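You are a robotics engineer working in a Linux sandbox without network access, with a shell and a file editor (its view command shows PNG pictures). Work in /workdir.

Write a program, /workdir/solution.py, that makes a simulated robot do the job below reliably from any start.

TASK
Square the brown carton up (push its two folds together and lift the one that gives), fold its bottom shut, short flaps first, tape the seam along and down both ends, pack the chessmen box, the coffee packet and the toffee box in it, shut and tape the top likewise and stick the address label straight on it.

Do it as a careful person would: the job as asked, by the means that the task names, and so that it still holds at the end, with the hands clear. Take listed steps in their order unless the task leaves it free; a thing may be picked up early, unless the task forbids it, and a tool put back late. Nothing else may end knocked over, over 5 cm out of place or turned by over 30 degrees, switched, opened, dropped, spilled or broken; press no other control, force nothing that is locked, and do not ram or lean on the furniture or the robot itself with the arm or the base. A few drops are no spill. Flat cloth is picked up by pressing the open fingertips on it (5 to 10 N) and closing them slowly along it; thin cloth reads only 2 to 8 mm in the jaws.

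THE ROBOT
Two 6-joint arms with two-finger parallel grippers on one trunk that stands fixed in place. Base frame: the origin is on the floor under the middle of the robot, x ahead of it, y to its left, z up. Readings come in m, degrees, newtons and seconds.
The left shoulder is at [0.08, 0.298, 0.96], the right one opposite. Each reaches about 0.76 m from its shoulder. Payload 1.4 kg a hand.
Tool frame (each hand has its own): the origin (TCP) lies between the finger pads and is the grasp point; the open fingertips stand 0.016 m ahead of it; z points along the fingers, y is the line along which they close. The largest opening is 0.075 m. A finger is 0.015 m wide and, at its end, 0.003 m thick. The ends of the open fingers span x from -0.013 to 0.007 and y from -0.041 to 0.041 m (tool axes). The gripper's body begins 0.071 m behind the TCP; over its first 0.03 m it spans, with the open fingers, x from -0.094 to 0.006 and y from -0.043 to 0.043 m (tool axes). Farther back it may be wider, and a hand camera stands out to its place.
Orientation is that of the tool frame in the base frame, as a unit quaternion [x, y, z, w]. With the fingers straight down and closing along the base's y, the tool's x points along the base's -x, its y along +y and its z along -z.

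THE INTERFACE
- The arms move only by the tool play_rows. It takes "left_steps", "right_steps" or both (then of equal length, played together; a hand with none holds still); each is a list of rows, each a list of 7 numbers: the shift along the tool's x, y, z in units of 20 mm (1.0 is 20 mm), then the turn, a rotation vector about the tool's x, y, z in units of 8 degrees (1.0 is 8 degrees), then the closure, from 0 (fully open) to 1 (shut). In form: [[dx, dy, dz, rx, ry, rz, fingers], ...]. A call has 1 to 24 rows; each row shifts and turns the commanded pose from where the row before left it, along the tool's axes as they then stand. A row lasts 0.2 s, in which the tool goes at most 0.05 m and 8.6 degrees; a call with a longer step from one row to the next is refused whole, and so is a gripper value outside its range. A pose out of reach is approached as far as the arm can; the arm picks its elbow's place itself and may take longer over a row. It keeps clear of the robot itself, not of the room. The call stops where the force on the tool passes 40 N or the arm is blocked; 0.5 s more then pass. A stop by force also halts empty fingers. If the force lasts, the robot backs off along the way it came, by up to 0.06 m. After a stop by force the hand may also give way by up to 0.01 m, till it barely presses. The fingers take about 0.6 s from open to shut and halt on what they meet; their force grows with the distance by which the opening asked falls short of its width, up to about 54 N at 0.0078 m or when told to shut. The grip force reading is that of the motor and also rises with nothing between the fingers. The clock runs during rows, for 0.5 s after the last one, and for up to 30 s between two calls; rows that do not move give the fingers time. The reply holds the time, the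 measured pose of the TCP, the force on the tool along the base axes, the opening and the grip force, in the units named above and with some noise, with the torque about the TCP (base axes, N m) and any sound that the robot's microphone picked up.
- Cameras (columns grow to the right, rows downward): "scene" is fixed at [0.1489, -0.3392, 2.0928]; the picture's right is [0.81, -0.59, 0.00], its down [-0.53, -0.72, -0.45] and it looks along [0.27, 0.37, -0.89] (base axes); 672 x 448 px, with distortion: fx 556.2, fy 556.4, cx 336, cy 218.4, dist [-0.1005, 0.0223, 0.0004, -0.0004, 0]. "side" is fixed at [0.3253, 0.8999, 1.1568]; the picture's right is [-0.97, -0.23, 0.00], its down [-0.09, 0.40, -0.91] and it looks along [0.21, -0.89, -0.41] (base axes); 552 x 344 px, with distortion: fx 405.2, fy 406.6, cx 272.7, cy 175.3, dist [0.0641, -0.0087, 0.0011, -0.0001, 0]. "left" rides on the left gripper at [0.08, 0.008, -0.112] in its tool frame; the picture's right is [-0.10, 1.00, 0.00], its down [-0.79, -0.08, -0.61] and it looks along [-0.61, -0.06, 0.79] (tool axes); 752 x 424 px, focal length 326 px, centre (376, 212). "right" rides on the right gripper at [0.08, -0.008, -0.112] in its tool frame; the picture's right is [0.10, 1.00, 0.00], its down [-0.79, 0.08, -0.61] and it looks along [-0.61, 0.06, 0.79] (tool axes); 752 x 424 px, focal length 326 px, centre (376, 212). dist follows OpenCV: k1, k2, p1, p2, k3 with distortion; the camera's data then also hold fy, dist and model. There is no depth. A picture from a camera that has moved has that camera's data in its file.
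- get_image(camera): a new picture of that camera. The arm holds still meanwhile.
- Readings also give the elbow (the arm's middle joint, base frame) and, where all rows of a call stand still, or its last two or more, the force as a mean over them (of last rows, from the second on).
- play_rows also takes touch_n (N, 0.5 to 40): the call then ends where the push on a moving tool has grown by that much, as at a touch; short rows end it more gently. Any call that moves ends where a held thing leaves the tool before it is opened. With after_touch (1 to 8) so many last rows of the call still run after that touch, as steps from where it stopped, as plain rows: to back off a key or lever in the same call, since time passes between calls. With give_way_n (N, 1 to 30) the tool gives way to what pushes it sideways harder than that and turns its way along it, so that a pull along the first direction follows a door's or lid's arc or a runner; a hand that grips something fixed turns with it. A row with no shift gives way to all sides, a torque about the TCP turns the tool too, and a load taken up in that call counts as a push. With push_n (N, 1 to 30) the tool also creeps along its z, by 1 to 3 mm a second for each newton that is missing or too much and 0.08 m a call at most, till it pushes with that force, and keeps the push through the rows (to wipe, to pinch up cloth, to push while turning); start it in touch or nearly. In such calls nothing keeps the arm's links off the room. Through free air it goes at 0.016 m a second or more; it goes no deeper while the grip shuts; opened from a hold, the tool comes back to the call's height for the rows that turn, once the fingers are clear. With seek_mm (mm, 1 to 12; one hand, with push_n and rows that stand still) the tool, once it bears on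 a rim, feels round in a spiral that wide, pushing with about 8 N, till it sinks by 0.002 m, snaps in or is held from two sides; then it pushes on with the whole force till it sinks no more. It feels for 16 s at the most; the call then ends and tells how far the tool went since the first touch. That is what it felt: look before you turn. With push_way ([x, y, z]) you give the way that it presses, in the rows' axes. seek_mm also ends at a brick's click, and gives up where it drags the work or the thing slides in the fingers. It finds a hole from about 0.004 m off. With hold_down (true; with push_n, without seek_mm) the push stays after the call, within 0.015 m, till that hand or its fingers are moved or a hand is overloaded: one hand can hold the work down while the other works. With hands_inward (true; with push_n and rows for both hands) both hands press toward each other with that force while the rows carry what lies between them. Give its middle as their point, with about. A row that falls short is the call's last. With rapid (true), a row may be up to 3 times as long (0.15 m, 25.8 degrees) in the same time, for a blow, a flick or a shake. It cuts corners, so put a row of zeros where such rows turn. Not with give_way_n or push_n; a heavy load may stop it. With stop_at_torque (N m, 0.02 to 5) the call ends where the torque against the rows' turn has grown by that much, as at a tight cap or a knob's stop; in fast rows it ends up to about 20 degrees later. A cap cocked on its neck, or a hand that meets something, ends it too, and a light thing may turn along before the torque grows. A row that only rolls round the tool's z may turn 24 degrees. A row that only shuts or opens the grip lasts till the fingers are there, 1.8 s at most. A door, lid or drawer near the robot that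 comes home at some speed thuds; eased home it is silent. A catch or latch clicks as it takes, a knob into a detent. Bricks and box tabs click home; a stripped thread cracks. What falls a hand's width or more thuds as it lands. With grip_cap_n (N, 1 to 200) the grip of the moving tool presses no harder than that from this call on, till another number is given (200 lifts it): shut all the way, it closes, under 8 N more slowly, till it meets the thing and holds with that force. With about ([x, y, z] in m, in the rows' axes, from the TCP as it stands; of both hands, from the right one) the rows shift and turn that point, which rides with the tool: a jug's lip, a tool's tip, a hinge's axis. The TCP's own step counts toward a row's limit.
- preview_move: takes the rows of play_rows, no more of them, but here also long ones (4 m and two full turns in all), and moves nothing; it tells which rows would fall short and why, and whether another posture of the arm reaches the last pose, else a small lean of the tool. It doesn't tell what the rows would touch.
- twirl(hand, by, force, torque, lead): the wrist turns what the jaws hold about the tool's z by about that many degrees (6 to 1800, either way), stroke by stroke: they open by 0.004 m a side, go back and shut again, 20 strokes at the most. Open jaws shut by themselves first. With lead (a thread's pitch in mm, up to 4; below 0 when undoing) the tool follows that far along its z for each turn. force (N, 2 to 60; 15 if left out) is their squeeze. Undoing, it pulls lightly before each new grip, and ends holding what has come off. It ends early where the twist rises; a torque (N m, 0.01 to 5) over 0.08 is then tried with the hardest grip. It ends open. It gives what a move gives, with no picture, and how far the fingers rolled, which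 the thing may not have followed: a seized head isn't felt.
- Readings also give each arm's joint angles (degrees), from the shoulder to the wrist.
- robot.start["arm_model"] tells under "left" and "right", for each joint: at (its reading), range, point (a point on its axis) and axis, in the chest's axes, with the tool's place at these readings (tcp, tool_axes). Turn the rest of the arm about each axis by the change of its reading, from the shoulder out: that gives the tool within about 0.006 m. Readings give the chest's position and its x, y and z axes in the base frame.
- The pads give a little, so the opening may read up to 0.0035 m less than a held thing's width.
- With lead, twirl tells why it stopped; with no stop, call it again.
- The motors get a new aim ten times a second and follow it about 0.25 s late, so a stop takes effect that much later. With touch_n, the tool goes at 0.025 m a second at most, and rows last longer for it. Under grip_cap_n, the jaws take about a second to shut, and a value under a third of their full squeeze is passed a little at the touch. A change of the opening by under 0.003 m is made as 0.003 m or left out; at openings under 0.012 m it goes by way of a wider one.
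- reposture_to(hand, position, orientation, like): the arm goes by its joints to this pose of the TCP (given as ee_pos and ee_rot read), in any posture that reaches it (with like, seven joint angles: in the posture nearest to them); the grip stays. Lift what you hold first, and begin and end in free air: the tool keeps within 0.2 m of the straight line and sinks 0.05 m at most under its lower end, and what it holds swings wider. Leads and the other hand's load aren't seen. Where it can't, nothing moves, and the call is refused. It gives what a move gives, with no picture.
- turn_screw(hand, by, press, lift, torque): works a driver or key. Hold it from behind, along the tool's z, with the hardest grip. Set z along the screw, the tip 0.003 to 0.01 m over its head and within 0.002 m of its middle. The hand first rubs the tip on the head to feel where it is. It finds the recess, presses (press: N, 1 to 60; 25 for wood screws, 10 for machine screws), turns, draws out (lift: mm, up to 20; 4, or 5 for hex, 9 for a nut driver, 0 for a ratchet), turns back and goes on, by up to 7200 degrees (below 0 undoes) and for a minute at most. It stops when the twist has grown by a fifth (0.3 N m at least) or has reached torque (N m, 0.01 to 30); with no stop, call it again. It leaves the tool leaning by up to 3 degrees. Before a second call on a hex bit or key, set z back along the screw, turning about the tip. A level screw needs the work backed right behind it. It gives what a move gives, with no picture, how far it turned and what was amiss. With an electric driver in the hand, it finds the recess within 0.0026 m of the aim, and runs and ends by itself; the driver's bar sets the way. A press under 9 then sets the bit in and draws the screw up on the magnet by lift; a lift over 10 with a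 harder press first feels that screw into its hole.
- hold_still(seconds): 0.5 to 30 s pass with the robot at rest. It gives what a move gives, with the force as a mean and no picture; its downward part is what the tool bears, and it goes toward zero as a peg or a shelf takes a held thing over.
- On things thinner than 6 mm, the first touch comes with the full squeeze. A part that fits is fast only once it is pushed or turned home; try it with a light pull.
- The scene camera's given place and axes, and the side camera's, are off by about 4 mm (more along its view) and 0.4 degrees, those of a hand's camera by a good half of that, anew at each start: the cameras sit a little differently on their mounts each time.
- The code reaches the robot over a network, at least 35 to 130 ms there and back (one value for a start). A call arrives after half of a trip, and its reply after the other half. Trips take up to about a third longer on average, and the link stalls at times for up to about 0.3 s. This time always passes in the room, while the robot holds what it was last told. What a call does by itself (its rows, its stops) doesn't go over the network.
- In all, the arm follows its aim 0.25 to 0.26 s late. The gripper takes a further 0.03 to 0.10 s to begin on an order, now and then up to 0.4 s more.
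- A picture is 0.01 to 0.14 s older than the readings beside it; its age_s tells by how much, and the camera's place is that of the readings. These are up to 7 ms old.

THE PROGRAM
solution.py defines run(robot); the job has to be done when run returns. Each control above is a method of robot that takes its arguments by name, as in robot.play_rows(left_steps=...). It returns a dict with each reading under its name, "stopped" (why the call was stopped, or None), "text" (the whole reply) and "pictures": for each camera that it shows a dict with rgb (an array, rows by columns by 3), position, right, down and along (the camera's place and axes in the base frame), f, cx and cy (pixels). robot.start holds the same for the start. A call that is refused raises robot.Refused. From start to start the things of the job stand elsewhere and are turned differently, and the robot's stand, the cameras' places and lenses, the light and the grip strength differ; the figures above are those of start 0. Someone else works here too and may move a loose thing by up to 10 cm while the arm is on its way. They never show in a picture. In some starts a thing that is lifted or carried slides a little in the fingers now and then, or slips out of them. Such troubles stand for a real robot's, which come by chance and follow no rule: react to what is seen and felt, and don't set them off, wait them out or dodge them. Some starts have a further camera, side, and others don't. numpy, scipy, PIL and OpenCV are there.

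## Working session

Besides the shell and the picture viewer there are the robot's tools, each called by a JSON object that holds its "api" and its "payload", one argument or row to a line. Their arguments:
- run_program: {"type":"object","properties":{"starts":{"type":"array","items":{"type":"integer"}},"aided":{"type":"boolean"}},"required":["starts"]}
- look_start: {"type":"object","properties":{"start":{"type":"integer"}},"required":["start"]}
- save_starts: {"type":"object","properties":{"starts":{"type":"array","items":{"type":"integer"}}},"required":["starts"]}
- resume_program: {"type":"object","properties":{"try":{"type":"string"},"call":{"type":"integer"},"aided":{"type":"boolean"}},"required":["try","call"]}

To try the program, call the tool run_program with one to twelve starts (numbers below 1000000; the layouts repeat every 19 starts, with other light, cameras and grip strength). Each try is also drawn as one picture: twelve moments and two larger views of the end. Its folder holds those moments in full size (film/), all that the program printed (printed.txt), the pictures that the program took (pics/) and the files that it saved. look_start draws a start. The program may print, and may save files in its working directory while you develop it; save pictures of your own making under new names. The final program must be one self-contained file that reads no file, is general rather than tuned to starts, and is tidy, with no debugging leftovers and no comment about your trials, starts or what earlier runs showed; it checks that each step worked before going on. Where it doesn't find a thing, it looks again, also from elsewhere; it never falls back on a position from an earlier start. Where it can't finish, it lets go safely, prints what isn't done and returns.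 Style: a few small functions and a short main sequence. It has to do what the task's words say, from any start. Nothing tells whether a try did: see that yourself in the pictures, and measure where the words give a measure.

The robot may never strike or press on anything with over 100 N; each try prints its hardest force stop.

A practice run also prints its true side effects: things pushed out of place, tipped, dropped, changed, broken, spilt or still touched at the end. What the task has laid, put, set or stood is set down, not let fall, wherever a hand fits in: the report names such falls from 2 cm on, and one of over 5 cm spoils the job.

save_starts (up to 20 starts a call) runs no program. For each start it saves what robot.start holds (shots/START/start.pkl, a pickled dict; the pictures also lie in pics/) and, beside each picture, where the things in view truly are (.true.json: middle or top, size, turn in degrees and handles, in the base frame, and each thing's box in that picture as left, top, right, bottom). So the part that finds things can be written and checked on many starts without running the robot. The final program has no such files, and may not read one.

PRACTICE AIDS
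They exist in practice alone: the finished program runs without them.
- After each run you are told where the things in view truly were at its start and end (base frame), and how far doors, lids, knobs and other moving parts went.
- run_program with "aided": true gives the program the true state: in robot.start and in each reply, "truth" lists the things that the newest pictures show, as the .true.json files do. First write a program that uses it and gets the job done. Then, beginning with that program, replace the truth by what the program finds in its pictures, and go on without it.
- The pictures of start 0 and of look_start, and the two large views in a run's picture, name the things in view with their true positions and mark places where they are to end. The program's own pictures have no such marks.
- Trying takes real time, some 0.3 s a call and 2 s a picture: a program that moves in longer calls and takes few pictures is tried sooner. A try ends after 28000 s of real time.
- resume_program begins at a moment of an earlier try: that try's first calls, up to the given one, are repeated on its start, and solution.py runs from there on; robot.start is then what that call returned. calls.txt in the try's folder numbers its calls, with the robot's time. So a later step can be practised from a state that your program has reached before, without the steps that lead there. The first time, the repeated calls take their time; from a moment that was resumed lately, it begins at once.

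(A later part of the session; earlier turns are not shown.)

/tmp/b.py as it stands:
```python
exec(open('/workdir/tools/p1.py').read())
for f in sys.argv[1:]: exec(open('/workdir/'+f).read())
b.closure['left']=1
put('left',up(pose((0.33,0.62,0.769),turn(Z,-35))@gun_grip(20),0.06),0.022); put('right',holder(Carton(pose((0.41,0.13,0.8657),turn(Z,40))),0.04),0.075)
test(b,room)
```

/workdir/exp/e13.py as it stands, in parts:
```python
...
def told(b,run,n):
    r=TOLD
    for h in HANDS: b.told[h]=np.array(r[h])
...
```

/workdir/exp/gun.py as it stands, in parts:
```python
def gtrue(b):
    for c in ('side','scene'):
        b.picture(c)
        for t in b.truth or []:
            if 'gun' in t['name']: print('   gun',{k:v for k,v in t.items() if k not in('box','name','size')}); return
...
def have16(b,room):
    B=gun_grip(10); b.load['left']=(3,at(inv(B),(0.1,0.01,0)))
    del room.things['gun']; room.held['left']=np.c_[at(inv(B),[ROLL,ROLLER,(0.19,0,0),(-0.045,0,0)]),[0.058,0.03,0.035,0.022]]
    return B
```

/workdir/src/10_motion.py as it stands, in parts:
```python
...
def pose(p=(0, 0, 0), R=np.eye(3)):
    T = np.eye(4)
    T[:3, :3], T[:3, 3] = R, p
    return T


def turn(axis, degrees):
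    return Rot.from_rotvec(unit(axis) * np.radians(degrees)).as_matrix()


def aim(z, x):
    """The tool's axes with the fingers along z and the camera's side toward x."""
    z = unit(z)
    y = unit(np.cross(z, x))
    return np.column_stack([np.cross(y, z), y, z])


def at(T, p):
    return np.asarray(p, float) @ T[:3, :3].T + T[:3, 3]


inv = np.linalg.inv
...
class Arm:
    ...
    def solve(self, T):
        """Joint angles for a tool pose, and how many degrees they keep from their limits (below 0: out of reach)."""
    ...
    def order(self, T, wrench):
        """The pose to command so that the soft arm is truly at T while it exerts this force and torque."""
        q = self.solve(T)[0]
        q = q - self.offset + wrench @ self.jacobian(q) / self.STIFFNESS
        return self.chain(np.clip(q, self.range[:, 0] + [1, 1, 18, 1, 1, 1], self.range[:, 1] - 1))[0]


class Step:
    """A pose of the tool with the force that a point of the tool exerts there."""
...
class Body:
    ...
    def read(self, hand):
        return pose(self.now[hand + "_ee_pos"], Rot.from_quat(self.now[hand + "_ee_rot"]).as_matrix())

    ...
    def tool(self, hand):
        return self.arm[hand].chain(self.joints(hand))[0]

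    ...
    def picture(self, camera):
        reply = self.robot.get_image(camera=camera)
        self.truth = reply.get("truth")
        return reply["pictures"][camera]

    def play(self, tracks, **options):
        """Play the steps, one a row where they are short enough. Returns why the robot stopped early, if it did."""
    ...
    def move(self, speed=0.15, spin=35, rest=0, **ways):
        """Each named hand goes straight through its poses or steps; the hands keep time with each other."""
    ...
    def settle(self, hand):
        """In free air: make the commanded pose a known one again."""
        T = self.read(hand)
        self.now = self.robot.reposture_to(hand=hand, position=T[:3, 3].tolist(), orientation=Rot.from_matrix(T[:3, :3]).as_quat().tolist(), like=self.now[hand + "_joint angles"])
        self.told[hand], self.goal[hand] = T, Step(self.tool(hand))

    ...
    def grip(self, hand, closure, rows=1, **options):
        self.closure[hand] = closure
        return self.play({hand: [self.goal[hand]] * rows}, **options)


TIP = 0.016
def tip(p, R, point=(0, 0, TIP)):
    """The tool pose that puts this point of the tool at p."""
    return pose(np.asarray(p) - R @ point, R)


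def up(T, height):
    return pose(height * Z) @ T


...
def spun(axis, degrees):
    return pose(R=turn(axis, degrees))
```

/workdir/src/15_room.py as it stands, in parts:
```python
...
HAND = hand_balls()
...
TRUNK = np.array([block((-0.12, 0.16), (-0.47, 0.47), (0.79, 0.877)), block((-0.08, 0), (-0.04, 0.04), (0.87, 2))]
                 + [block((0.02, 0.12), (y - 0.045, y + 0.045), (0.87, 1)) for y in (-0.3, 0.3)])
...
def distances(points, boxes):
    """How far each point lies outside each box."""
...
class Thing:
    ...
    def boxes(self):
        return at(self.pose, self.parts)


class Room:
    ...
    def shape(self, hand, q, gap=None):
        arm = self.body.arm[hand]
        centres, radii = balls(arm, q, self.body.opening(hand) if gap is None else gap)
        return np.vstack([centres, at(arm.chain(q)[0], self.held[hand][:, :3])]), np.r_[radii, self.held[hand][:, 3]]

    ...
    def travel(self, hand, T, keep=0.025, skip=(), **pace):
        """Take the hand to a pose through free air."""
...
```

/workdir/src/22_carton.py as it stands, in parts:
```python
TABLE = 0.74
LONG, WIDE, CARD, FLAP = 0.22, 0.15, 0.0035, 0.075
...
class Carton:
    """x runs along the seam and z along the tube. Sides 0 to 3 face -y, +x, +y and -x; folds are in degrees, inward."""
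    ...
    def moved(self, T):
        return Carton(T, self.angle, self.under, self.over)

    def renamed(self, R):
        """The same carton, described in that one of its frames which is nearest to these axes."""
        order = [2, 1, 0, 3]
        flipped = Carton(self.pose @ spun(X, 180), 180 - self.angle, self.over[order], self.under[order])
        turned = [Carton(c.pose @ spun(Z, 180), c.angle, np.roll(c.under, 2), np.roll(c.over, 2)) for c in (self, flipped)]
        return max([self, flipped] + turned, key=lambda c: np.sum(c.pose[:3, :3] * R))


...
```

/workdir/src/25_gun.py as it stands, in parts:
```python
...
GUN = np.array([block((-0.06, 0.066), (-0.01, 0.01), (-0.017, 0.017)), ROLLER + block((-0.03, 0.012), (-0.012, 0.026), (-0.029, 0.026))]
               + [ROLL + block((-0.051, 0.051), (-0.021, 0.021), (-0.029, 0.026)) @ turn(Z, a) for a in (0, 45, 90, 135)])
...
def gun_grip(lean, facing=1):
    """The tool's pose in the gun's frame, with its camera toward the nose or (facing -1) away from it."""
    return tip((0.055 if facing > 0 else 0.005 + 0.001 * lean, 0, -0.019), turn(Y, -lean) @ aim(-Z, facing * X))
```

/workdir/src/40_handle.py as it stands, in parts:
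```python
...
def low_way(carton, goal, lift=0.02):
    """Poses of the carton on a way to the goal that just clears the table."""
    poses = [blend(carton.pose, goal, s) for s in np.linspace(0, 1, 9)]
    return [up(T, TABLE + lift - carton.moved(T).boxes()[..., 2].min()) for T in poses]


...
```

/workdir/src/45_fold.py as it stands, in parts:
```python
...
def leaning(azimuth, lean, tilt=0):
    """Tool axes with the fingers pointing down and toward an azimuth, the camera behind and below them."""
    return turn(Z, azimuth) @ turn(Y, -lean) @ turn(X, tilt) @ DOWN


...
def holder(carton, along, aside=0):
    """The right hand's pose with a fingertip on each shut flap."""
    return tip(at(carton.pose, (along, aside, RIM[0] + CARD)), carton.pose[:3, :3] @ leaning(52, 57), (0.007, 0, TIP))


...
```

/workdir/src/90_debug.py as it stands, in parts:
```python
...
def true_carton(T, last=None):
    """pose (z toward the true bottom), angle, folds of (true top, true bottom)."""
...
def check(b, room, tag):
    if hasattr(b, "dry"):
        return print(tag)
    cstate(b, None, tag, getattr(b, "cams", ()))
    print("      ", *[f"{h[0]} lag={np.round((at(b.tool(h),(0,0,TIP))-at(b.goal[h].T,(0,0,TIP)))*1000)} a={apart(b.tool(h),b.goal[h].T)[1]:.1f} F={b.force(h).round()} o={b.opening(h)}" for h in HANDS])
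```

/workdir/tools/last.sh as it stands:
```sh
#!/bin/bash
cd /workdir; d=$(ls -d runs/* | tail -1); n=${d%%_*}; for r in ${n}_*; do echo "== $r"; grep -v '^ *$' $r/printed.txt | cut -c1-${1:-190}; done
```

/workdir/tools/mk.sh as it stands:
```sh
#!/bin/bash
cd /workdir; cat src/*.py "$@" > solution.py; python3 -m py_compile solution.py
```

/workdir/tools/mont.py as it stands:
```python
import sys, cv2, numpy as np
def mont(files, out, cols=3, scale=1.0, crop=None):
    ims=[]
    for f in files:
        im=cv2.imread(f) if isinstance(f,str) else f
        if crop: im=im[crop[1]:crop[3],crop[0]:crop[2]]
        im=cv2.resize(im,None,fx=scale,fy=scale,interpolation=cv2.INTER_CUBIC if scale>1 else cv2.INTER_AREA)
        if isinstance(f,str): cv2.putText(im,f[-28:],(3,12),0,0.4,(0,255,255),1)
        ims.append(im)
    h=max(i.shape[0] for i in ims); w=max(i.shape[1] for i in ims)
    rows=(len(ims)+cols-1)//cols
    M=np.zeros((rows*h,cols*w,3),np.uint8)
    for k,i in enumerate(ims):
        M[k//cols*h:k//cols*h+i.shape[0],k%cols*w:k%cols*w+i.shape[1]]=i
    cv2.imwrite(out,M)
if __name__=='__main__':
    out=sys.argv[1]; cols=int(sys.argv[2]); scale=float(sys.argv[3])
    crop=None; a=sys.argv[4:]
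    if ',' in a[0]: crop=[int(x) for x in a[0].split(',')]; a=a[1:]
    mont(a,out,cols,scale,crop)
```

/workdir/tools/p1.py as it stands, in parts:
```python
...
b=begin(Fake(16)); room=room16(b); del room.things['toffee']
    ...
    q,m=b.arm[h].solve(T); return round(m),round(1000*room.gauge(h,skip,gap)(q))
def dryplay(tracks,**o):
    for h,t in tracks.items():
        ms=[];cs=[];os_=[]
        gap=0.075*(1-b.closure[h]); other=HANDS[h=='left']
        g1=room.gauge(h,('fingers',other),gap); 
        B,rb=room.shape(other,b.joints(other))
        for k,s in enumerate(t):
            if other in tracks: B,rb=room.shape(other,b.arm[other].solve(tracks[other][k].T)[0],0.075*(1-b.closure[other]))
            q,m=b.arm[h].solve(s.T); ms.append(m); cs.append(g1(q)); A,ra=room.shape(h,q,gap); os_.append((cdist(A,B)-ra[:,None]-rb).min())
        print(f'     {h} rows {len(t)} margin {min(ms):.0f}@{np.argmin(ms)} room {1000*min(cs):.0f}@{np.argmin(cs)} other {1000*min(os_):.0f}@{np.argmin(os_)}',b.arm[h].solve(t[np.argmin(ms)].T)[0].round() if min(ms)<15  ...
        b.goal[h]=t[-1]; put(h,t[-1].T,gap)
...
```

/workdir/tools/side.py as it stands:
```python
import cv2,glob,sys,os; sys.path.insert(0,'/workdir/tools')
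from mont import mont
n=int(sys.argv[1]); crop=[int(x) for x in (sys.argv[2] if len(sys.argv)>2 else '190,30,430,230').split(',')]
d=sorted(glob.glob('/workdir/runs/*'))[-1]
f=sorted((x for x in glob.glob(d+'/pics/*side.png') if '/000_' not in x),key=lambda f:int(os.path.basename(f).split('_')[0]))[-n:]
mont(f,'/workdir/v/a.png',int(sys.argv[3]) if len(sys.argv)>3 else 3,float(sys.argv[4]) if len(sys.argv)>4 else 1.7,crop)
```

View /workdir/v/a.png

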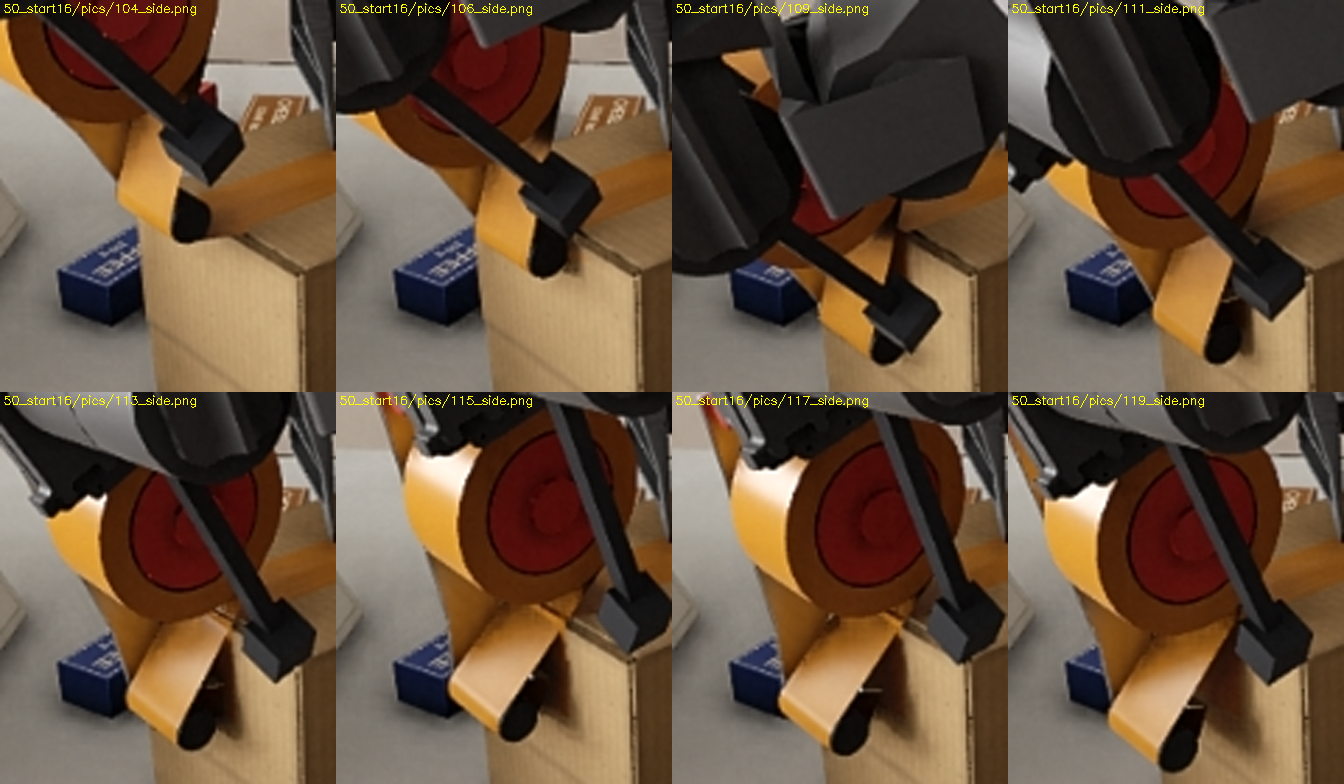

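```bash
cd /workdir
cat > exp/e17.py <<'E'
FIRST=94
def test(b,room):
    room.things['gun']=None; B=have16(b,room); b.settle('left')
    c=room.things['carton']=Carton(pose((0.406,0.14,0.8657),turn(Z,47)),90,[0]*4,[90]*4)
    s=b.goal['right']=Step(holder(c,-0.02),-18*Z); b.told['right']=b.arm['right'].order(s.T,s.wrench)
    K=pose((0.33,0.62,0.769),turn(Z,-35))
    b.move(right=[s.T,up(s.T,0.03),up(holder(c,-0.02,-0.17),0.03)])
    room.travel('left',up(K@B,0.04)); b.move(left=K@B,speed=0.05); b.load['left']=(0,Z); b.grip('left',0.3,3); b.move(left=up(K@B,0.08))
    room.things['gun']=Thing(K,GUN); room.held['left']=np.zeros((0,4)); gtrue(b); check(b,room,'done'); b.picture('scene')
E
tools/mk.sh exp/gun.py exp/e17.py
```

```text
(no output)
```

{"api": "resume_program", "payload": {
  "try": "050_start16",
  "call": 94,
  "aided": true
}}

```text
start 16: the program ran to its end; ended at 239 s after 9 calls; force stops 0; side effects: none; picture: runs/051_start16/film.png
truly, at the start (base frame, m): brown carton middle [0.425, 0.19, 0.742], turned -90.0 degrees; chessmen box middle [0.528, -0.234, 0.761], turned 90.0 degrees; brown carton inside top [0.38, 0.19, 0.818], turned -90.0 degrees; coffee packet middle [0.655, -0.317, 0.76], turned -19.0 degrees; toffee box middle [0.601, 0.009, 0.757], turned 64.0 degrees; address label middle [0.355, -0.255, 0.815], turned -90.0 degrees; brown carton front bottom flap middle [0.336, 0.19, 0.742], turned to 0.0 degrees (shut 90.0, open 0.0); brown carton back bottom flap middle [0.336, 0.04, 0.751], turned to 0.0 degrees (shut 90.0, open 0.0); brown carton left bottom flap middle [0.34, 0.225, 0.748], turned to 0.0 degrees (shut 90.0, open 0.0); brown carton right bottom flap middle [0.34, 0.005, 0.744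], turned to -0.0 degrees (shut 90.0, open 0.0); brown carton back wall middle [0.425, 0.04, 0.751], turned to 178.0 degrees (shut 90.0, open 0.0); brown carton left wall middle [0.425, 0.225, 0.748], turned to 2.0 degrees (shut 90.0, open 0.0); brown carton right wall middle [0.425, 0.005, 0.744], turned to 2.0 degrees (shut 90.0, open 0.0); brown carton front top flap middle [0.514, 0.19, 0.742], turned to 0.0 degrees (shut 90.0, open 0.0); brown carton back top flap middle [0.514, 0.04, 0.751], turned to 0.0 degrees (shut 90.0, open 0.0); brown carton left top flap middle [0.51, 0.225, 0.748], turned to 0.0 degrees (shut 90.0, open 0.0)
truly, at the end (base frame, m): brown carton middle [0.352, 0.191, 0.866], turned -133.0 degrees; chessmen box middle [0.528, -0.234, 0.761], turned 90.0 degrees; brown carton inside top [0.407, 0.138, 0.911], turned -133.0 degrees; coffee packet middle [0.655, -0.317, 0.76], turned -19.0 degrees; toffee box middle [0.601, 0.009, 0.757], turned 64.0 degrees; address label middle [0.355, -0.255, 0.815], turned -90.0 degrees; red tape gun middle [0.416, 0.581, 0.769], turned -35.0 degrees; brown carton back wall middle [0.463, 0.085, 0.866], turned to 90.3 degrees (shut 90.0, open 0.0); brown carton back bottom flap middle [0.435, 0.111, 0.917], turned to 90.3 degrees (shut 90.0, open 0.0); brown carton right bottom flap middle [0.357, 0.084, 0.913], turned to 90.0 degrees (shut 90.0, open 0.0); brown carton left bottom flap middle [0.458, 0.191, 0.912], turned to 91.4 degrees (shut 90.0, open 0.0); brown carton back top flap middle [0.462, 0.086, 0.778], turned to 2.0 degrees (shut 90.0, open 0.0); brown carton right wall middle [0.33, 0.056, 0.866], turned to 89.7 degrees (shut 90.0, open 0.0); brown carton front bottom flap middle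 [0.379, 0.164, 0.917], turned to 90.3 degrees (shut 90.0, open 0.0); brown carton left wall middle [0.484, 0.219, 0.866], turned to 89.7 degrees (shut 90.0, open 0.0); brown carton left top flap middle [0.484, 0.218, 0.782], turned to 1.2 degrees (shut 90.0, open 0.0)
truly, parts that move: brown carton front bottom flap turns from 90 (shut) to 0 (open) degrees: 0 at the start, 0 to 90.4 on the way, 90.3 at the end; brown carton back bottom flap turns from 90 (shut) to 0 (open) degrees: 0 at the start, -11.1 to 90.3 on the way, 90.3 at the end; brown carton left bottom flap turns from 90 (shut) to 0 (open) degrees: 0 at the start, 0 to 151.5 on the way, 91.4 at the end; brown carton right bottom flap turns from 90 (shut) to 0 (open) degrees: -0 at the start, -0 to 100.4 on the way, 90 at the end; brown carton back wall turns from 90 (shut) to 0 (open) degrees: 178 at the start, 45 to 178 on the way, 90.3 at the end; brown carton left wall turns from 90 (shut) to 0 (open) degrees: 2 at the start, 2 to 135 on the way, 89.7 at the end; brown carton right wall turns from 90 (shut) to 0 (open) degrees: 2 at the start, 2 to 135 on the way, 89.7 at the end; brown carton front top flap turns from 90 (shut) to 0 (open) degrees: 0 at the start, 0 to 9.8 on the way, 5.4 at the end
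```

```bash
cd /workdir && tools/last.sh; python3 tools/side.py 1 0,40,380,310 1 3
```

```text
== runs/051_start16
   gun {'centre': [0.416, 0.581, 0.769], 'yaw': -35.0, 'tilt': 0, 'foot_top_z': [0.74, 0.798], 'handles': [[0.33, 0.621, 0.769]]}
done #102 c=[0.407 0.138 0.865] yaw=47 z=[0. 0. 1.] a=90 un=[2. 0. 0. 0.] ov=[90. 91. 90. 90.]
       l lag=[-1. -0. -2.] a=0.2 F=[-3. -3. -0.] o=0.0529 r lag=[ 0. -2. -0.] a=0.5 F=[-3. -2. -1.] o=0.0749
```

View /workdir/v/a.png

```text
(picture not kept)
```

```bash
cd /workdir && cat >> src/40_handle.py <<'E'


def quarter_turn(b, room, place, squeeze=11):
    """Roll the carton a quarter round its seam: the right fingertips drive one end wall, the left ones are the pivot on the other."""
    carton = room.things["carton"]
    A = carton.pose
    level = pose(A[:3, 3], aim(Z, A[:3, 0]))
    goal = place @ spun(X, 90) @ inv(level) @ A
    goal = up(goal, TABLE - carton.moved(goal).boxes()[..., 2].min())
    drive = tip((-LONG / 2 - CARD, 0, -0.008), (inv(A) @ level)[:3, :3] @ turn(X, -45) @ leaning(0, 56), (0, 0, TIP))

    def hands(poses, force=0.0, away=0.0):
        pivots = [tip(at(T, (LONG / 2 + CARD + 0.003 + away, 0, -0.008)), aim(Z, T[:3, 0]) @ leaning(-90, 35, -36), (0.002, 0, TIP)) for T in poses]
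        return dict(left=[Step(P, -force * T[:3, 0]) for P, T in zip(pivots, poses)], right=[Step(T @ pose(-away * X) @ drive, force * T[:3, 0]) for T in poses])

    b.closure.update(left=1, right=0)
    for hand, steps in hands([A], away=0.025).items():
        room.travel(hand, steps[0].T, keep=0.02)
    b.move(**hands([A]), speed=0.04)
    b.move(**hands([A], squeeze))
    check(b, room, "squeezed")
    b.move(**hands(low_way(carton, goal), squeeze), speed=0.1, spin=30)
    check(b, room, "turned")
    b.move(**hands([goal], squeeze), speed=0.04)
    check(b, room, "down")
    b.move(**hands([goal]))
    b.move(**hands([goal], away=0.025), speed=0.06)
    room.things["carton"] = carton.moved(goal)
    check(b, room, "free")
E
cat > exp/e18.py <<'E'
FIRST=102
def test(b,room):
    K=pose((0.33,0.62,0.769),turn(Z,-35)); room.things['gun']=Thing(K,GUN)
    c=room.things['carton']=Carton(pose((0.407,0.138,0.8657),turn(Z,47)),90,[0]*4,[90]*4)
    if hasattr(b,'dry'):
        b.play({'left':[Step(up(K@gun_grip(10),0.08))]}); b.play({'right':[Step(up(holder(c,-0.02,-0.17),0.03))]})
    else:
        b.settle('left'); b.settle('right')
    b.cams=('side',)
    for k in range(2): quarter_turn(b,room,pose((0.42,0.16,0),turn(Z,48)))
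E
python3 /tmp/b.py exp/e18.py; tools/mk.sh exp/e18.py
```

```text
     left rows 1 margin 24@0 room 83@0 other 352@0 
     right rows 1 margin 4@0 room 115@0 other 510@0 [ 21.  58.  31.  73.  35. -69.]
     left rows 28 margin 2@27 room 48@27 other 216@27 [ -6.  60.  47.  85.  43. -66.]
     right rows 19 margin 10@0 room 33@17 other 161@8 [ 25.  54.  37.  69.  43. -64.]
     left rows 4 margin 5@0 room 23@3 other 218@3 [ -6.  58.  51.  83.  43. -65.]
     right rows 4 margin 39@0 room 15@3 other 218@3 
     left rows 3 margin 11@0 room 23@0 other 218@0 [ -4.  53.  60.  77.  42. -63.]
     right rows 3 margin 40@0 room 15@0 other 218@0 
squeezed
     left rows 17 margin -0@8 room 24@0 other 204@6 [ -6.  53.  51.  88.  43. -65.]
     right rows 17 margin 40@0 room -10@14 other 204@6 
turned
     left rows 3 margin 10@0 room 46@1 other 229@2 [ -8.  57.  58.  77.  43. -67.]
     right rows 3 margin 37@2 room -10@1 other 229@2 
down
     left rows 3 margin 13@0 room 46@0 other 229@0 [ -8.  58.  60.  75.  43. -67.]
     right rows 3 margin 37@0 room -9@0 other 229@0 
     left rows 3 margin 4@2 room 54@2 other 246@0 [-10.  66.  45.  84.  43. -70.]
     right rows 3 margin 33@2 room -10@0 other 246@0 
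free
     left rows 1 margin 4@0 room 48@0 other 279@0 [-10.  66.  45.  84.  43. -70.]
     right rows 25 margin 37@0 room 27@23 other 188@16 
     left rows 4 margin 6@0 room 23@3 other 221@3 [ -9.  64.  49.  81.  43. -69.]
     right rows 4 margin 40@0 room 5@3 other 221@3 
     left rows 3 margin 13@0 room 23@0 other 221@0 [ -8.  58.  60.  75.  43. -67.]
     right rows 3 margin 41@0 room 5@0 other 221@0 
squeezed
     left rows 17 margin 5@6 room 23@12 other 210@2 [ -8.  56.  54.  82.  43. -67.]
     right rows 17 margin 38@16 room 5@0 other 210@2 
turned
     left rows 3 margin 13@0 room 22@2 other 229@2 [ -7.  60.  57.  75.  43. -66.]
     right rows 3 margin 34@2 room 6@2 other 229@2 
down
     left rows 3 margin 15@0 room 22@0 other 229@0 [ -7.  61.  59.  73.  43. -66.]
     right rows 3 margin 34@0 room 6@0 other 229@0 
     left rows 3 margin 6@2 room 30@0 other 246@0 [ -9.  68.  44.  82.  43. -69.]
     right rows 3 margin 30@2 room 14@0 other 246@0 
free
```

```bash
cd /workdir && python3 - <<'E'
s=open('tools/p1.py').read()
s=s.replace("def dryplay","""def nearest(h,q,gap):
    A,r=room.shape(h,q,gap); r[:len(HAND)][HAND[:,2]>-0.04]=-1
    D={n:distances(A,t.boxes()).min(1)-r for n,t in room.things.items()}; D['trunk']=4*(distances(A,TRUNK).min(1)-r)
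    n=min(D,key=lambda n:D[n].min()); k=D[n].argmin()
    return n+':'+('body' if k<23 else 'cam' if k<28 else 'finger' if k<len(HAND) else 'arm')
def dryplay""").replace("@{np.argmin(cs)} other","@{np.argmin(cs)} {nearest(h,b.arm[h].solve(t[np.argmin(cs)].T)[0],gap)} other")
open('tools/p1.py','w').write(s)
E
sed -i 's/leaning(-90, 35, -36)/leaning(-90, 58, -36)/' src/40_handle.py; python3 /tmp/b.py exp/e18.py | grep -B2 -E "^(turned|free|squeezed)"
```

```text
     left rows 3 margin 27@0 room 22@0 carton:body other 229@0 
     right rows 3 margin 40@0 room 15@0 carton:finger other 229@0 
squeezed
     left rows 17 margin 16@8 room 23@0 carton:finger other 223@2 
     right rows 17 margin 40@0 room -10@14 carton:finger other 223@2 
turned
--
     left rows 3 margin 17@2 room 18@2 gun:cam other 246@0 
     right rows 3 margin 33@2 room -10@0 carton:finger other 246@0 
free
--
     left rows 3 margin 26@0 room 22@0 carton:body other 229@0 
     right rows 3 margin 41@0 room 5@0 carton:finger other 229@0 
squeezed
     left rows 17 margin 20@6 room 22@15 carton:body other 228@2 
     right rows 17 margin 38@16 room 5@0 carton:finger other 228@2 
turned
--
     left rows 3 margin 20@2 room 18@2 gun:cam other 246@0 
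     right rows 3 margin 30@2 room 14@0 carton:finger other 246@0 
free
```

```bash
cd /workdir && tools/mk.sh exp/e18.py
```

```text
(no output)
```

{"api": "resume_program", "payload": {
  "try": "051_start16",
  "call": 102,
  "aided": true
}}

```text
start 16: the program ran to its end; ended at 281 s after 28 calls; force stops 0; side effects: parcel back top is still touched; parcel right top is still touched; picture: runs/052_start16/film.png
truly, at the start (base frame, m): brown carton middle [0.425, 0.19, 0.742], turned -90.0 degrees; chessmen box middle [0.528, -0.234, 0.761], turned 90.0 degrees; brown carton inside top [0.38, 0.19, 0.818], turned -90.0 degrees; coffee packet middle [0.655, -0.317, 0.76], turned -19.0 degrees; toffee box middle [0.601, 0.009, 0.757], turned 64.0 degrees; address label middle [0.355, -0.255, 0.815], turned -90.0 degrees; brown carton front bottom flap middle [0.336, 0.19, 0.742], turned to 0.0 degrees (shut 90.0, open 0.0); brown carton back bottom flap middle [0.336, 0.04, 0.751], turned to 0.0 degrees (shut 90.0, open 0.0); brown carton left bottom flap middle [0.34, 0.225, 0.748], turned to 0.0 degrees (shut 90.0, open 0.0); brown carton right bottom flap middle [0.34, 0.005, 0.744], turned to -0.0 degrees (shut 90.0, open 0.0); brown carton back wall middle [0.425, 0.04, 0.751], turned to 178.0 degrees (shut 90.0, open 0.0); brown carton left wall middle [0.425, 0.225, 0.748], turned to 2.0 degrees (shut 90.0, open 0.0); brown carton right wall middle [0.425, 0.005, 0.744], turned to 2.0 degrees (shut 90.0, open 0.0); brown carton front top flap middle [0.514, 0.19, 0.742], turned to 0.0 degrees (shut 90.0, open 0.0); brown carton back top flap middle [0.514, 0.04, 0.751], turned to 0.0 degrees (shut 90.0, open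 0.0); brown carton left top flap middle [0.51, 0.225, 0.748], turned to 0.0 degrees (shut 90.0, open 0.0)
truly, at the end (base frame, m): brown carton middle [0.527, 0.076, 0.857], turned -112.0 degrees; chessmen box middle [0.528, -0.234, 0.761], turned 90.0 degrees; coffee packet middle [0.655, -0.317, 0.76], turned -19.0 degrees; toffee box middle [0.601, 0.009, 0.757], turned 64.0 degrees; address label middle [0.355, -0.255, 0.815], turned -90.0 degrees; brown carton right top flap middle [0.417, 0.038, 0.862], turned to 91.5 degrees (shut 90.0, open 0.0); brown carton back top flap middle [0.359, 0.137, 0.887], turned to -6.5 degrees (shut 90.0, open 0.0); brown carton left wall middle [0.503, 0.209, 0.851], turned to 89.7 degrees (shut 90.0, open 0.0); brown carton left bottom flap middle [0.506, 0.175, 0.801], turned to 90.0 degrees (shut 90.0, open 0.0); brown carton back wall middle [0.396, 0.138, 0.806], turned to 90.3 degrees (shut 90.0, open 0.0); brown carton right wall middle [0.42, 0.005, 0.813], turned to 89.7 degrees (shut 90.0, open 0.0); brown carton left top flap middle [0.471, 0.206, 0.93], turned to 1.2 degrees (shut 90.0, open 0.0); brown carton right bottom flap middle [0.452, 0.041, 0.776], turned to 90.0 degrees (shut 90.0, open 0.0); brown carton front top flap middle [0.494, 0.073, 0.94], turned to 0.0 degrees (shut 90.0, open 0.0); brown carton back bottom flap middle [0.447, 0.123, 0.772], turned to 90.3 degrees (shut 90.0, open 0.0); red tape gun middle [0.416, 0.581, 0.769], turned -35.0 degrees
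truly, parts that move: brown carton front bottom flap turns from 90 (shut) to 0 (open) degrees: 0 at the start, 0 to 90.3 on the way, 90.3 at the end; brown carton back bottom flap turns from 90 (shut) to 0 (open) degrees: 0 at the start, 0 to 90.3 on the way, 90.3 at the end; brown carton left bottom flap turns from 90 (shut) to 0 (open) degrees: 0 at the start, 0 to 91.4 on the way, 90 at the end; brown carton right bottom flap turns from 90 (shut) to 0 (open) degrees: -0 at the start, -0 to 90 on the way, 90 at the end; brown carton back wall turns from 90 (shut) to 0 (open) degrees: 178 at the start, 90.3 to 178 on the way, 90.3 at the end; brown carton left wall turns from 90 (shut) to 0 (open) degrees: 2 at the start, 2 to 89.7 on the way, 89.7 at the end; brown carton right wall turns from 90 (shut) to 0 (open) degrees: 2 at the start, 2 to 89.7 on the way, 89.7 at the end; brown carton front top flap turns from 90 (shut) to 0 (open) degrees: 0 at the start, -0.5 to 1.7 on the way, 0 at the end
```

```bash
cd /workdir && tools/last.sh; python3 tools/side.py 8 130,50,420,280 4 1.25
```

```text
== runs/052_start16
squeezed #110 c=[0.41  0.141 0.866] yaw=47 z=[-0. -0.  1.] a=90 un=[1. 1. 1. 0.] ov=[90. 91. 90. 90.]
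       l lag=[-1. -2. -0.] a=0.5 F=[10. 10. -0.] o=0.0 r lag=[1. 2. 2.] a=0.8 F=[ -8. -11.   1.] o=0.0749
turned #112 c=[0.417 0.164 0.866] yaw=48 z=[-0. -0.  1.] a=90 un=[2. 1. 0. 0.] ov=[90. 91. 90. 90.]
       l lag=[-2. -6.  8.] a=2.3 F=[4. 8. 7.] o=0.0 r lag=[-1. -0. -1.] a=0.7 F=[-11. -12.   4.] o=0.0749
down #114 c=[0.418 0.163 0.866] yaw=48 z=[ 0. -0.  1.] a=90 un=[ 3.  1. -0.  0.] ov=[90. 91. 90. 90.]
       l lag=[-0. -8. 10.] a=3.0 F=[6. 8. 5.] o=0.0 r lag=[-1.  1.  2.] a=0.7 F=[ -9. -12.   3.] o=0.0749
free #117 c=[0.418 0.165 0.866] yaw=48 z=[-0. -0.  1.] a=90 un=[2. 1. 0. 0.] ov=[90. 91. 90. 90.]
       l lag=[-1. -0.  2.] a=0.4 F=[-5. -3.  2.] o=0.0 r lag=[-0.  1. -0.] a=0.4 F=[ 2.  2. -4.] o=0.0749
squeezed #123 c=[0.421 0.167 0.869] yaw=48 z=[0.03 0.02 1.  ] a=90 un=[1. 1. 0. 0.] ov=[90. 91. 90. 90.]
       l lag=[-2. -1. -0.] a=0.2 F=[7. 8. 1.] o=0.0 r lag=[2. 4. 5.] a=1.6 F=[-8. -7. -2.] o=0.0749
turned #125 c=[0.476 0.11  0.81 ] yaw=65 z=[-0.23  0.11  0.97] a=90 un=[90. 90. 90. 90.] ov=[ 0.  1. -4. 89.]
       l lag=[-22. -12.   7.] a=8.0 F=[-1.  4.  3.] o=0.0 r lag=[43. 13. 52.] a=15.5 F=[-2. -6. 12.] o=0.0745
down #127 c=[0.481 0.11  0.806] yaw=65 z=[-0.17  0.07  0.98] a=90 un=[90. 90. 90. 90.] ov=[  0.   1. -11.  85.]
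       l lag=[-19. -12.   7.] a=6.8 F=[3. 5. 2.] o=0.0 r lag=[49. 17. 72.] a=19.4 F=[ -6. -13.  20.] o=0.0742
free #130 c=[0.461 0.107 0.832] yaw=68 z=[-0.37 -0.03  0.93] a=90 un=[90. 90. 90. 90.] ov=[ 0.  1. -6. 92.]
       l lag=[-0. -1.  1.] a=0.3 F=[-4. -2.  0.] o=0.0 r lag=[33. 23. 69.] a=19.6 F=[ 2.  0. 20.] o=0.0738
```

View /workdir/v/a.png

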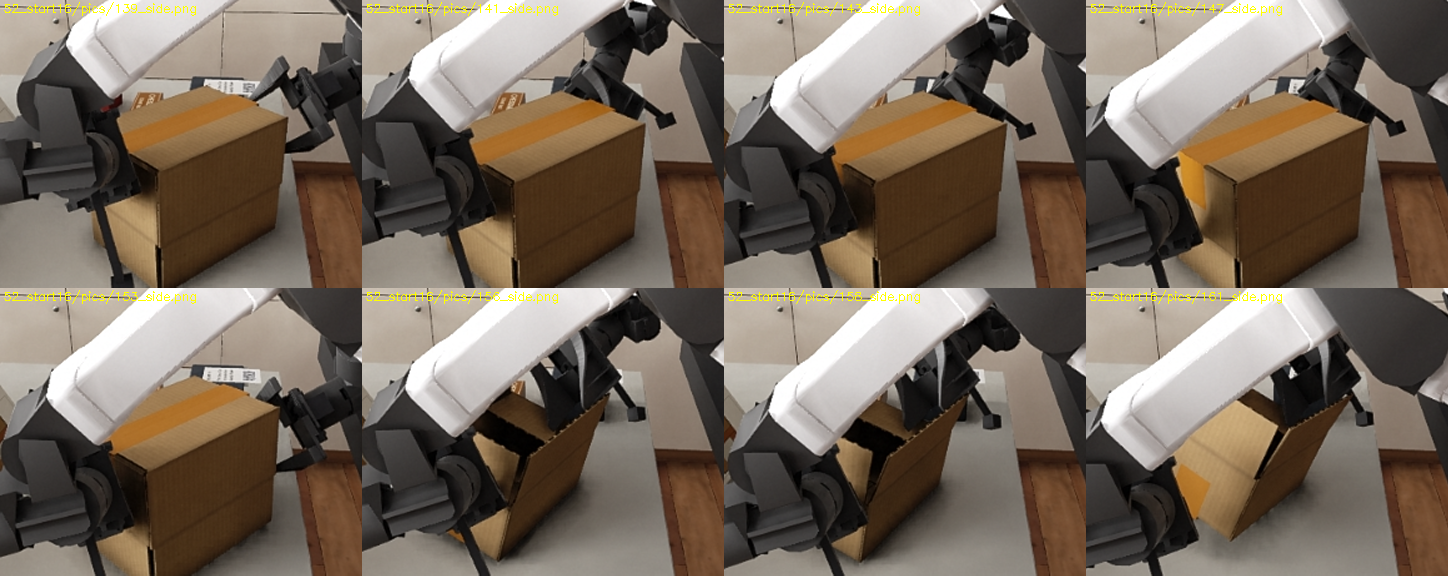

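```bash
cd /workdir && python3 - <<'E'
s=open('src/40_handle.py').read()
s=s.replace('''    b.move(**hands(low_way(carton, goal), squeeze), speed=0.1, spin=30)
''','''    for T in low_way(carton, goal, 0.035):
        b.move(**hands([T], squeeze), speed=0.1, spin=30)
        if not hasattr(b, "dry"):
            b.last = P, a, f = true_carton({t["name"]: t for t in b.now["truth"]}, getattr(b, "last", None))
            P = Carton(P).renamed(T[:3, :3]).pose
            print("   err", ((P - T)[:3, 3] * 1000).round(), Rot.from_matrix((inv(T) @ P)[:3, :3]).as_rotvec(degrees=True).round(), "tips", *(at(inv(P) @ b.tool("right"), [(0, -0.039, TIP), (0, 0.039, TIP)]) * 1000).round(), (at(inv(P) @ b.tool("left"), (0, 0, TIP)) * 1000).round())
''')
open('src/40_handle.py','w').write(s)
E
sed -i 's/range(2)/range(1)/' exp/e18.py; tools/mk.sh exp/e18.py
```

```text
(no output)
```

{"api": "resume_program", "payload": {
  "try": "051_start16",
  "call": 102,
  "aided": true
}}

```text
start 16: the program ran to its end; ended at 269 s after 23 calls; force stops 0; side effects: none; picture: runs/053_start16/film.png
truly, at the start (base frame, m): brown carton middle [0.425, 0.19, 0.742], turned -90.0 degrees; chessmen box middle [0.528, -0.234, 0.761], turned 90.0 degrees; brown carton inside top [0.38, 0.19, 0.818], turned -90.0 degrees; coffee packet middle [0.655, -0.317, 0.76], turned -19.0 degrees; toffee box middle [0.601, 0.009, 0.757], turned 64.0 degrees; address label middle [0.355, -0.255, 0.815], turned -90.0 degrees; brown carton front bottom flap middle [0.336, 0.19, 0.742], turned to 0.0 degrees (shut 90.0, open 0.0); brown carton back bottom flap middle [0.336, 0.04, 0.751], turned to 0.0 degrees (shut 90.0, open 0.0); brown carton left bottom flap middle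 [0.34, 0.225, 0.748], turned to 0.0 degrees (shut 90.0, open 0.0); brown carton right bottom flap middle [0.34, 0.005, 0.744], turned to -0.0 degrees (shut 90.0, open 0.0); brown carton back wall middle [0.425, 0.04, 0.751], turned to 178.0 degrees (shut 90.0, open 0.0); brown carton left wall middle [0.425, 0.225, 0.748], turned to 2.0 degrees (shut 90.0, open 0.0); brown carton right wall middle [0.425, 0.005, 0.744], turned to 2.0 degrees (shut 90.0, open 0.0); brown carton front top flap middle [0.514, 0.19, 0.742], turned to 0.0 degrees (shut 90.0, open 0.0); brown carton back top flap middle [0.514, 0.04, 0.751], turned to 0.0 degrees (shut 90.0, open 0.0); brown carton left top flap middle [0.51, 0.225, 0.748], turned to 0.0 degrees (shut 90.0, open 0.0)
truly, at the end (base frame, m): brown carton middle [0.361, 0.216, 0.866], turned -132.0 degrees; chessmen box middle [0.528, -0.234, 0.761], turned 90.0 degrees; brown carton inside top [0.418, 0.165, 0.911], turned -132.0 degrees; coffee packet middle [0.655, -0.317, 0.76], turned -19.0 degrees; toffee box middle [0.601, 0.009, 0.757], turned 64.0 degrees; address label middle [0.355, -0.255, 0.815], turned -90.0 degrees; brown carton left wall middle [0.493, 0.248, 0.866], turned to 89.7 degrees (shut 90.0, open 0.0); brown carton right wall middle [0.344, 0.082, 0.866], turned to 89.7 degrees (shut 90.0, open 0.0); brown carton right top flap middle [0.344, 0.083, 0.782], turned to 1.5 degrees (shut 90.0, open 0.0); brown carton left top flap middle [0.492, 0.248, 0.782], turned to 1.2 degrees (shut 90.0, open 0.0); brown carton left bottom flap middle [0.467, 0.22, 0.912], turned to 91.4 degrees (shut 90.0, open 0.0); brown carton right bottom flap middle [0.369, 0.11, 0.913], turned to 90.0 degrees (shut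 90.0, open 0.0); brown carton front top flap middle [0.361, 0.216, 0.778], turned to -0.0 degrees (shut 90.0, open 0.0); brown carton front bottom flap middle [0.39, 0.191, 0.917], turned to 90.3 degrees (shut 90.0, open 0.0); brown carton back wall middle [0.475, 0.113, 0.866], turned to 90.3 degrees (shut 90.0, open 0.0); brown carton back top flap middle [0.474, 0.114, 0.778], turned to 1.8 degrees (shut 90.0, open 0.0)
truly, parts that move: brown carton front bottom flap turns from 90 (shut) to 0 (open) degrees: 0 at the start, 0 to 90.3 on the way, 90.3 at the end; brown carton back bottom flap turns from 90 (shut) to 0 (open) degrees: 0 at the start, 0 to 90.3 on the way, 90.3 at the end; brown carton left bottom flap turns from 90 (shut) to 0 (open) degrees: 0 at the start, 0 to 91.4 on the way, 91.4 at the end; brown carton right bottom flap turns from 90 (shut) to 0 (open) degrees: -0 at the start, -0 to 90 on the way, 90 at the end; brown carton back wall turns from 90 (shut) to 0 (open) degrees: 178 at the start, 90.3 to 178 on the way, 90.3 at the end; brown carton left wall turns from 90 (shut) to 0 (open) degrees: 2 at the start, 2 to 89.7 on the way, 89.7 at the end; brown carton right wall turns from 90 (shut) to 0 (open) degrees: 2 at the start, 2 to 89.7 on the way, 89.7 at the end; brown carton front top flap turns from 90 (shut) to 0 (open) degrees: 0 at the start, -0.6 to 1.7 on the way, -0 at the end
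```

```bash
cd /workdir && tools/last.sh
```

```text
== runs/053_start16
squeezed #110 c=[0.411 0.141 0.866] yaw=47 z=[-0.  0.  1.] a=90 un=[1. 1. 1. 0.] ov=[90. 91. 90. 90.]
       l lag=[-1. -2. -1.] a=0.5 F=[8. 8. 0.] o=0.0 r lag=[1. 3. 3.] a=1.2 F=[-8. -3. -1.] o=0.0749
   err [ 4.  3. -3.] [-0. -0. -0.] tips [-115.  -26.   25.] [-115.   30.  -29.] [110.  -0.  -7.]
   err [ 3.  3. -3.] [-11.  -0.  -0.] tips [-115.  -31.   22.] [-114.   34.  -21.] [111.   0.  -7.]
   err [ 2.  4. -3.] [-23.  -0.   0.] tips [-115.  -34.   16.] [-113.   38.  -14.] [111.  -0.  -7.]
   err [ 2.  4. -2.] [-34.  -1.   1.] tips [-114.  -36.   10.] [-113.   41.   -5.] [111.   0.  -8.]
   err [ 0.  4. -1.] [-45.  -1.   1.] tips [-114.  -35.    2.] [-112.   43.    2.] [111.   0.  -8.]
   err [-2.  4.  0.] [-56.  -1.   1.] tips [-114.  -36.   -5.] [-113.   41.    9.] [111.   0.  -7.]
   err [-2.  5.  3.] [-67.  -1.   1.] tips [-114.  -34.  -14.] [-113.   38.   16.] [111.   0.  -8.]
   err [-2.  6.  4.] [-79.  -1.   1.] tips [-115.  -31.  -21.] [-114.   34.   22.] [110.   1.  -7.]
   err [-3.  6. 12.] [90.  0. -0.] tips [-115.   27.   37.] [-114.  -28.  -18.] [110.  -0.   8.]
turned #120 c=[0.417 0.166 0.866] yaw=48 z=[-0. -0.  1.] a=90 un=[1. 1. 1. 0.] ov=[90. 91. 90. 90.]
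       l lag=[-2. -3.  2.] a=0.5 F=[3. 5. 2.] o=0.0 r lag=[2. 0. 2.] a=0.3 F=[-8. -9.  3.] o=0.0749
down #122 c=[0.42  0.165 0.866] yaw=48 z=[-0.  0.  1.] a=90 un=[ 3.  1. -1.  0.] ov=[90. 91. 90. 90.]
       l lag=[ 1. -7. 10.] a=2.8 F=[6. 8. 7.] o=0.0 r lag=[2. 1. 2.] a=0.4 F=[-10. -12.   2.] o=0.0749
free #125 c=[0.418 0.165 0.866] yaw=48 z=[ 0. -0.  1.] a=90 un=[ 2.  1. -0.  0.] ov=[90. 91. 90. 90.]
       l lag=[-0. -1.  2.] a=0.4 F=[-6. -4.  2.] o=0.0 r lag=[ 1. -1. -1.] a=0.5 F=[ 1.  1. -2.] o=0.0749
```

```bash
cd /workdir && cat > exp/e19.py <<'E'
FIRST=102
def test(b,room):
    K=pose((0.33,0.62,0.769),turn(Z,-35)); room.things['gun']=Thing(K,GUN)
    carton=room.things['carton']=Carton(pose((0.407,0.138,0.8657),turn(Z,47)),90,[0]*4,[90]*4)
    b.settle('left'); b.settle('right'); A=carton.pose
    for cl,cr,sq in ((0.7,0,11),(0.7,0,6),(0.7,1,8),(0.95,0,8)):
        drive = tip((-LONG / 2 - CARD, 0, -0.008), turn(X, -45) @ leaning(0, 56), (0, 0, TIP))
        def hands(poses, force=0.0, away=0.0):
            pivots = [tip(at(T, (LONG / 2 + CARD + 0.003 + away, 0, -0.008)), aim(Z, T[:3, 0]) @ leaning(-90, 58, -36), (0.002, -0.0375*(1-cl), TIP)) for T in poses]
            return dict(left=[Step(P, -force * T[:3, 0]) for P, T in zip(pivots, poses)], right=[Step(T @ pose(-away * X) @ drive, force * T[:3, 0]) for T in poses])
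        b.closure.update(left=cl,right=cr)
        for hand, steps in hands([A], away=0.025).items(): room.travel(hand, steps[0].T, keep=0.02,rest=3)
        b.move(**hands([A]), speed=0.04); b.move(**hands([A], sq)); print(cl,cr,sq)
        for T in (up(A,0.04),up(A,0.04)@spun(X,40),up(A,0.04)):
            b.move(**hands([T], sq), speed=0.1, spin=30)
            b.last = P, a, f = true_carton({t["name"]: t for t in b.now["truth"]}, getattr(b, "last", None))
            P = Carton(P).renamed(T[:3, :3]).pose
            print("   err", ((P - T)[:3, 3] * 1000).round(), Rot.from_matrix((inv(T) @ P)[:3, :3]).as_rotvec(degrees=True).round(), "tips", *(at(inv(P) @ b.tool("right"), [(0, -0.039*(1-cr), TIP), (0, 0.039*(1-cr), TIP)]) * 1000).round(), (at(inv(P) @ b.tool("left"), (0,-0.0375*(1-cl), TIP)) * 1000).round())
        b.move(**hands([A], sq),speed=0.04); b.move(**hands([A])); b.move(**hands([A],away=0.025))
E
tools/mk.sh exp/e19.py
```

```text
(no output)
```

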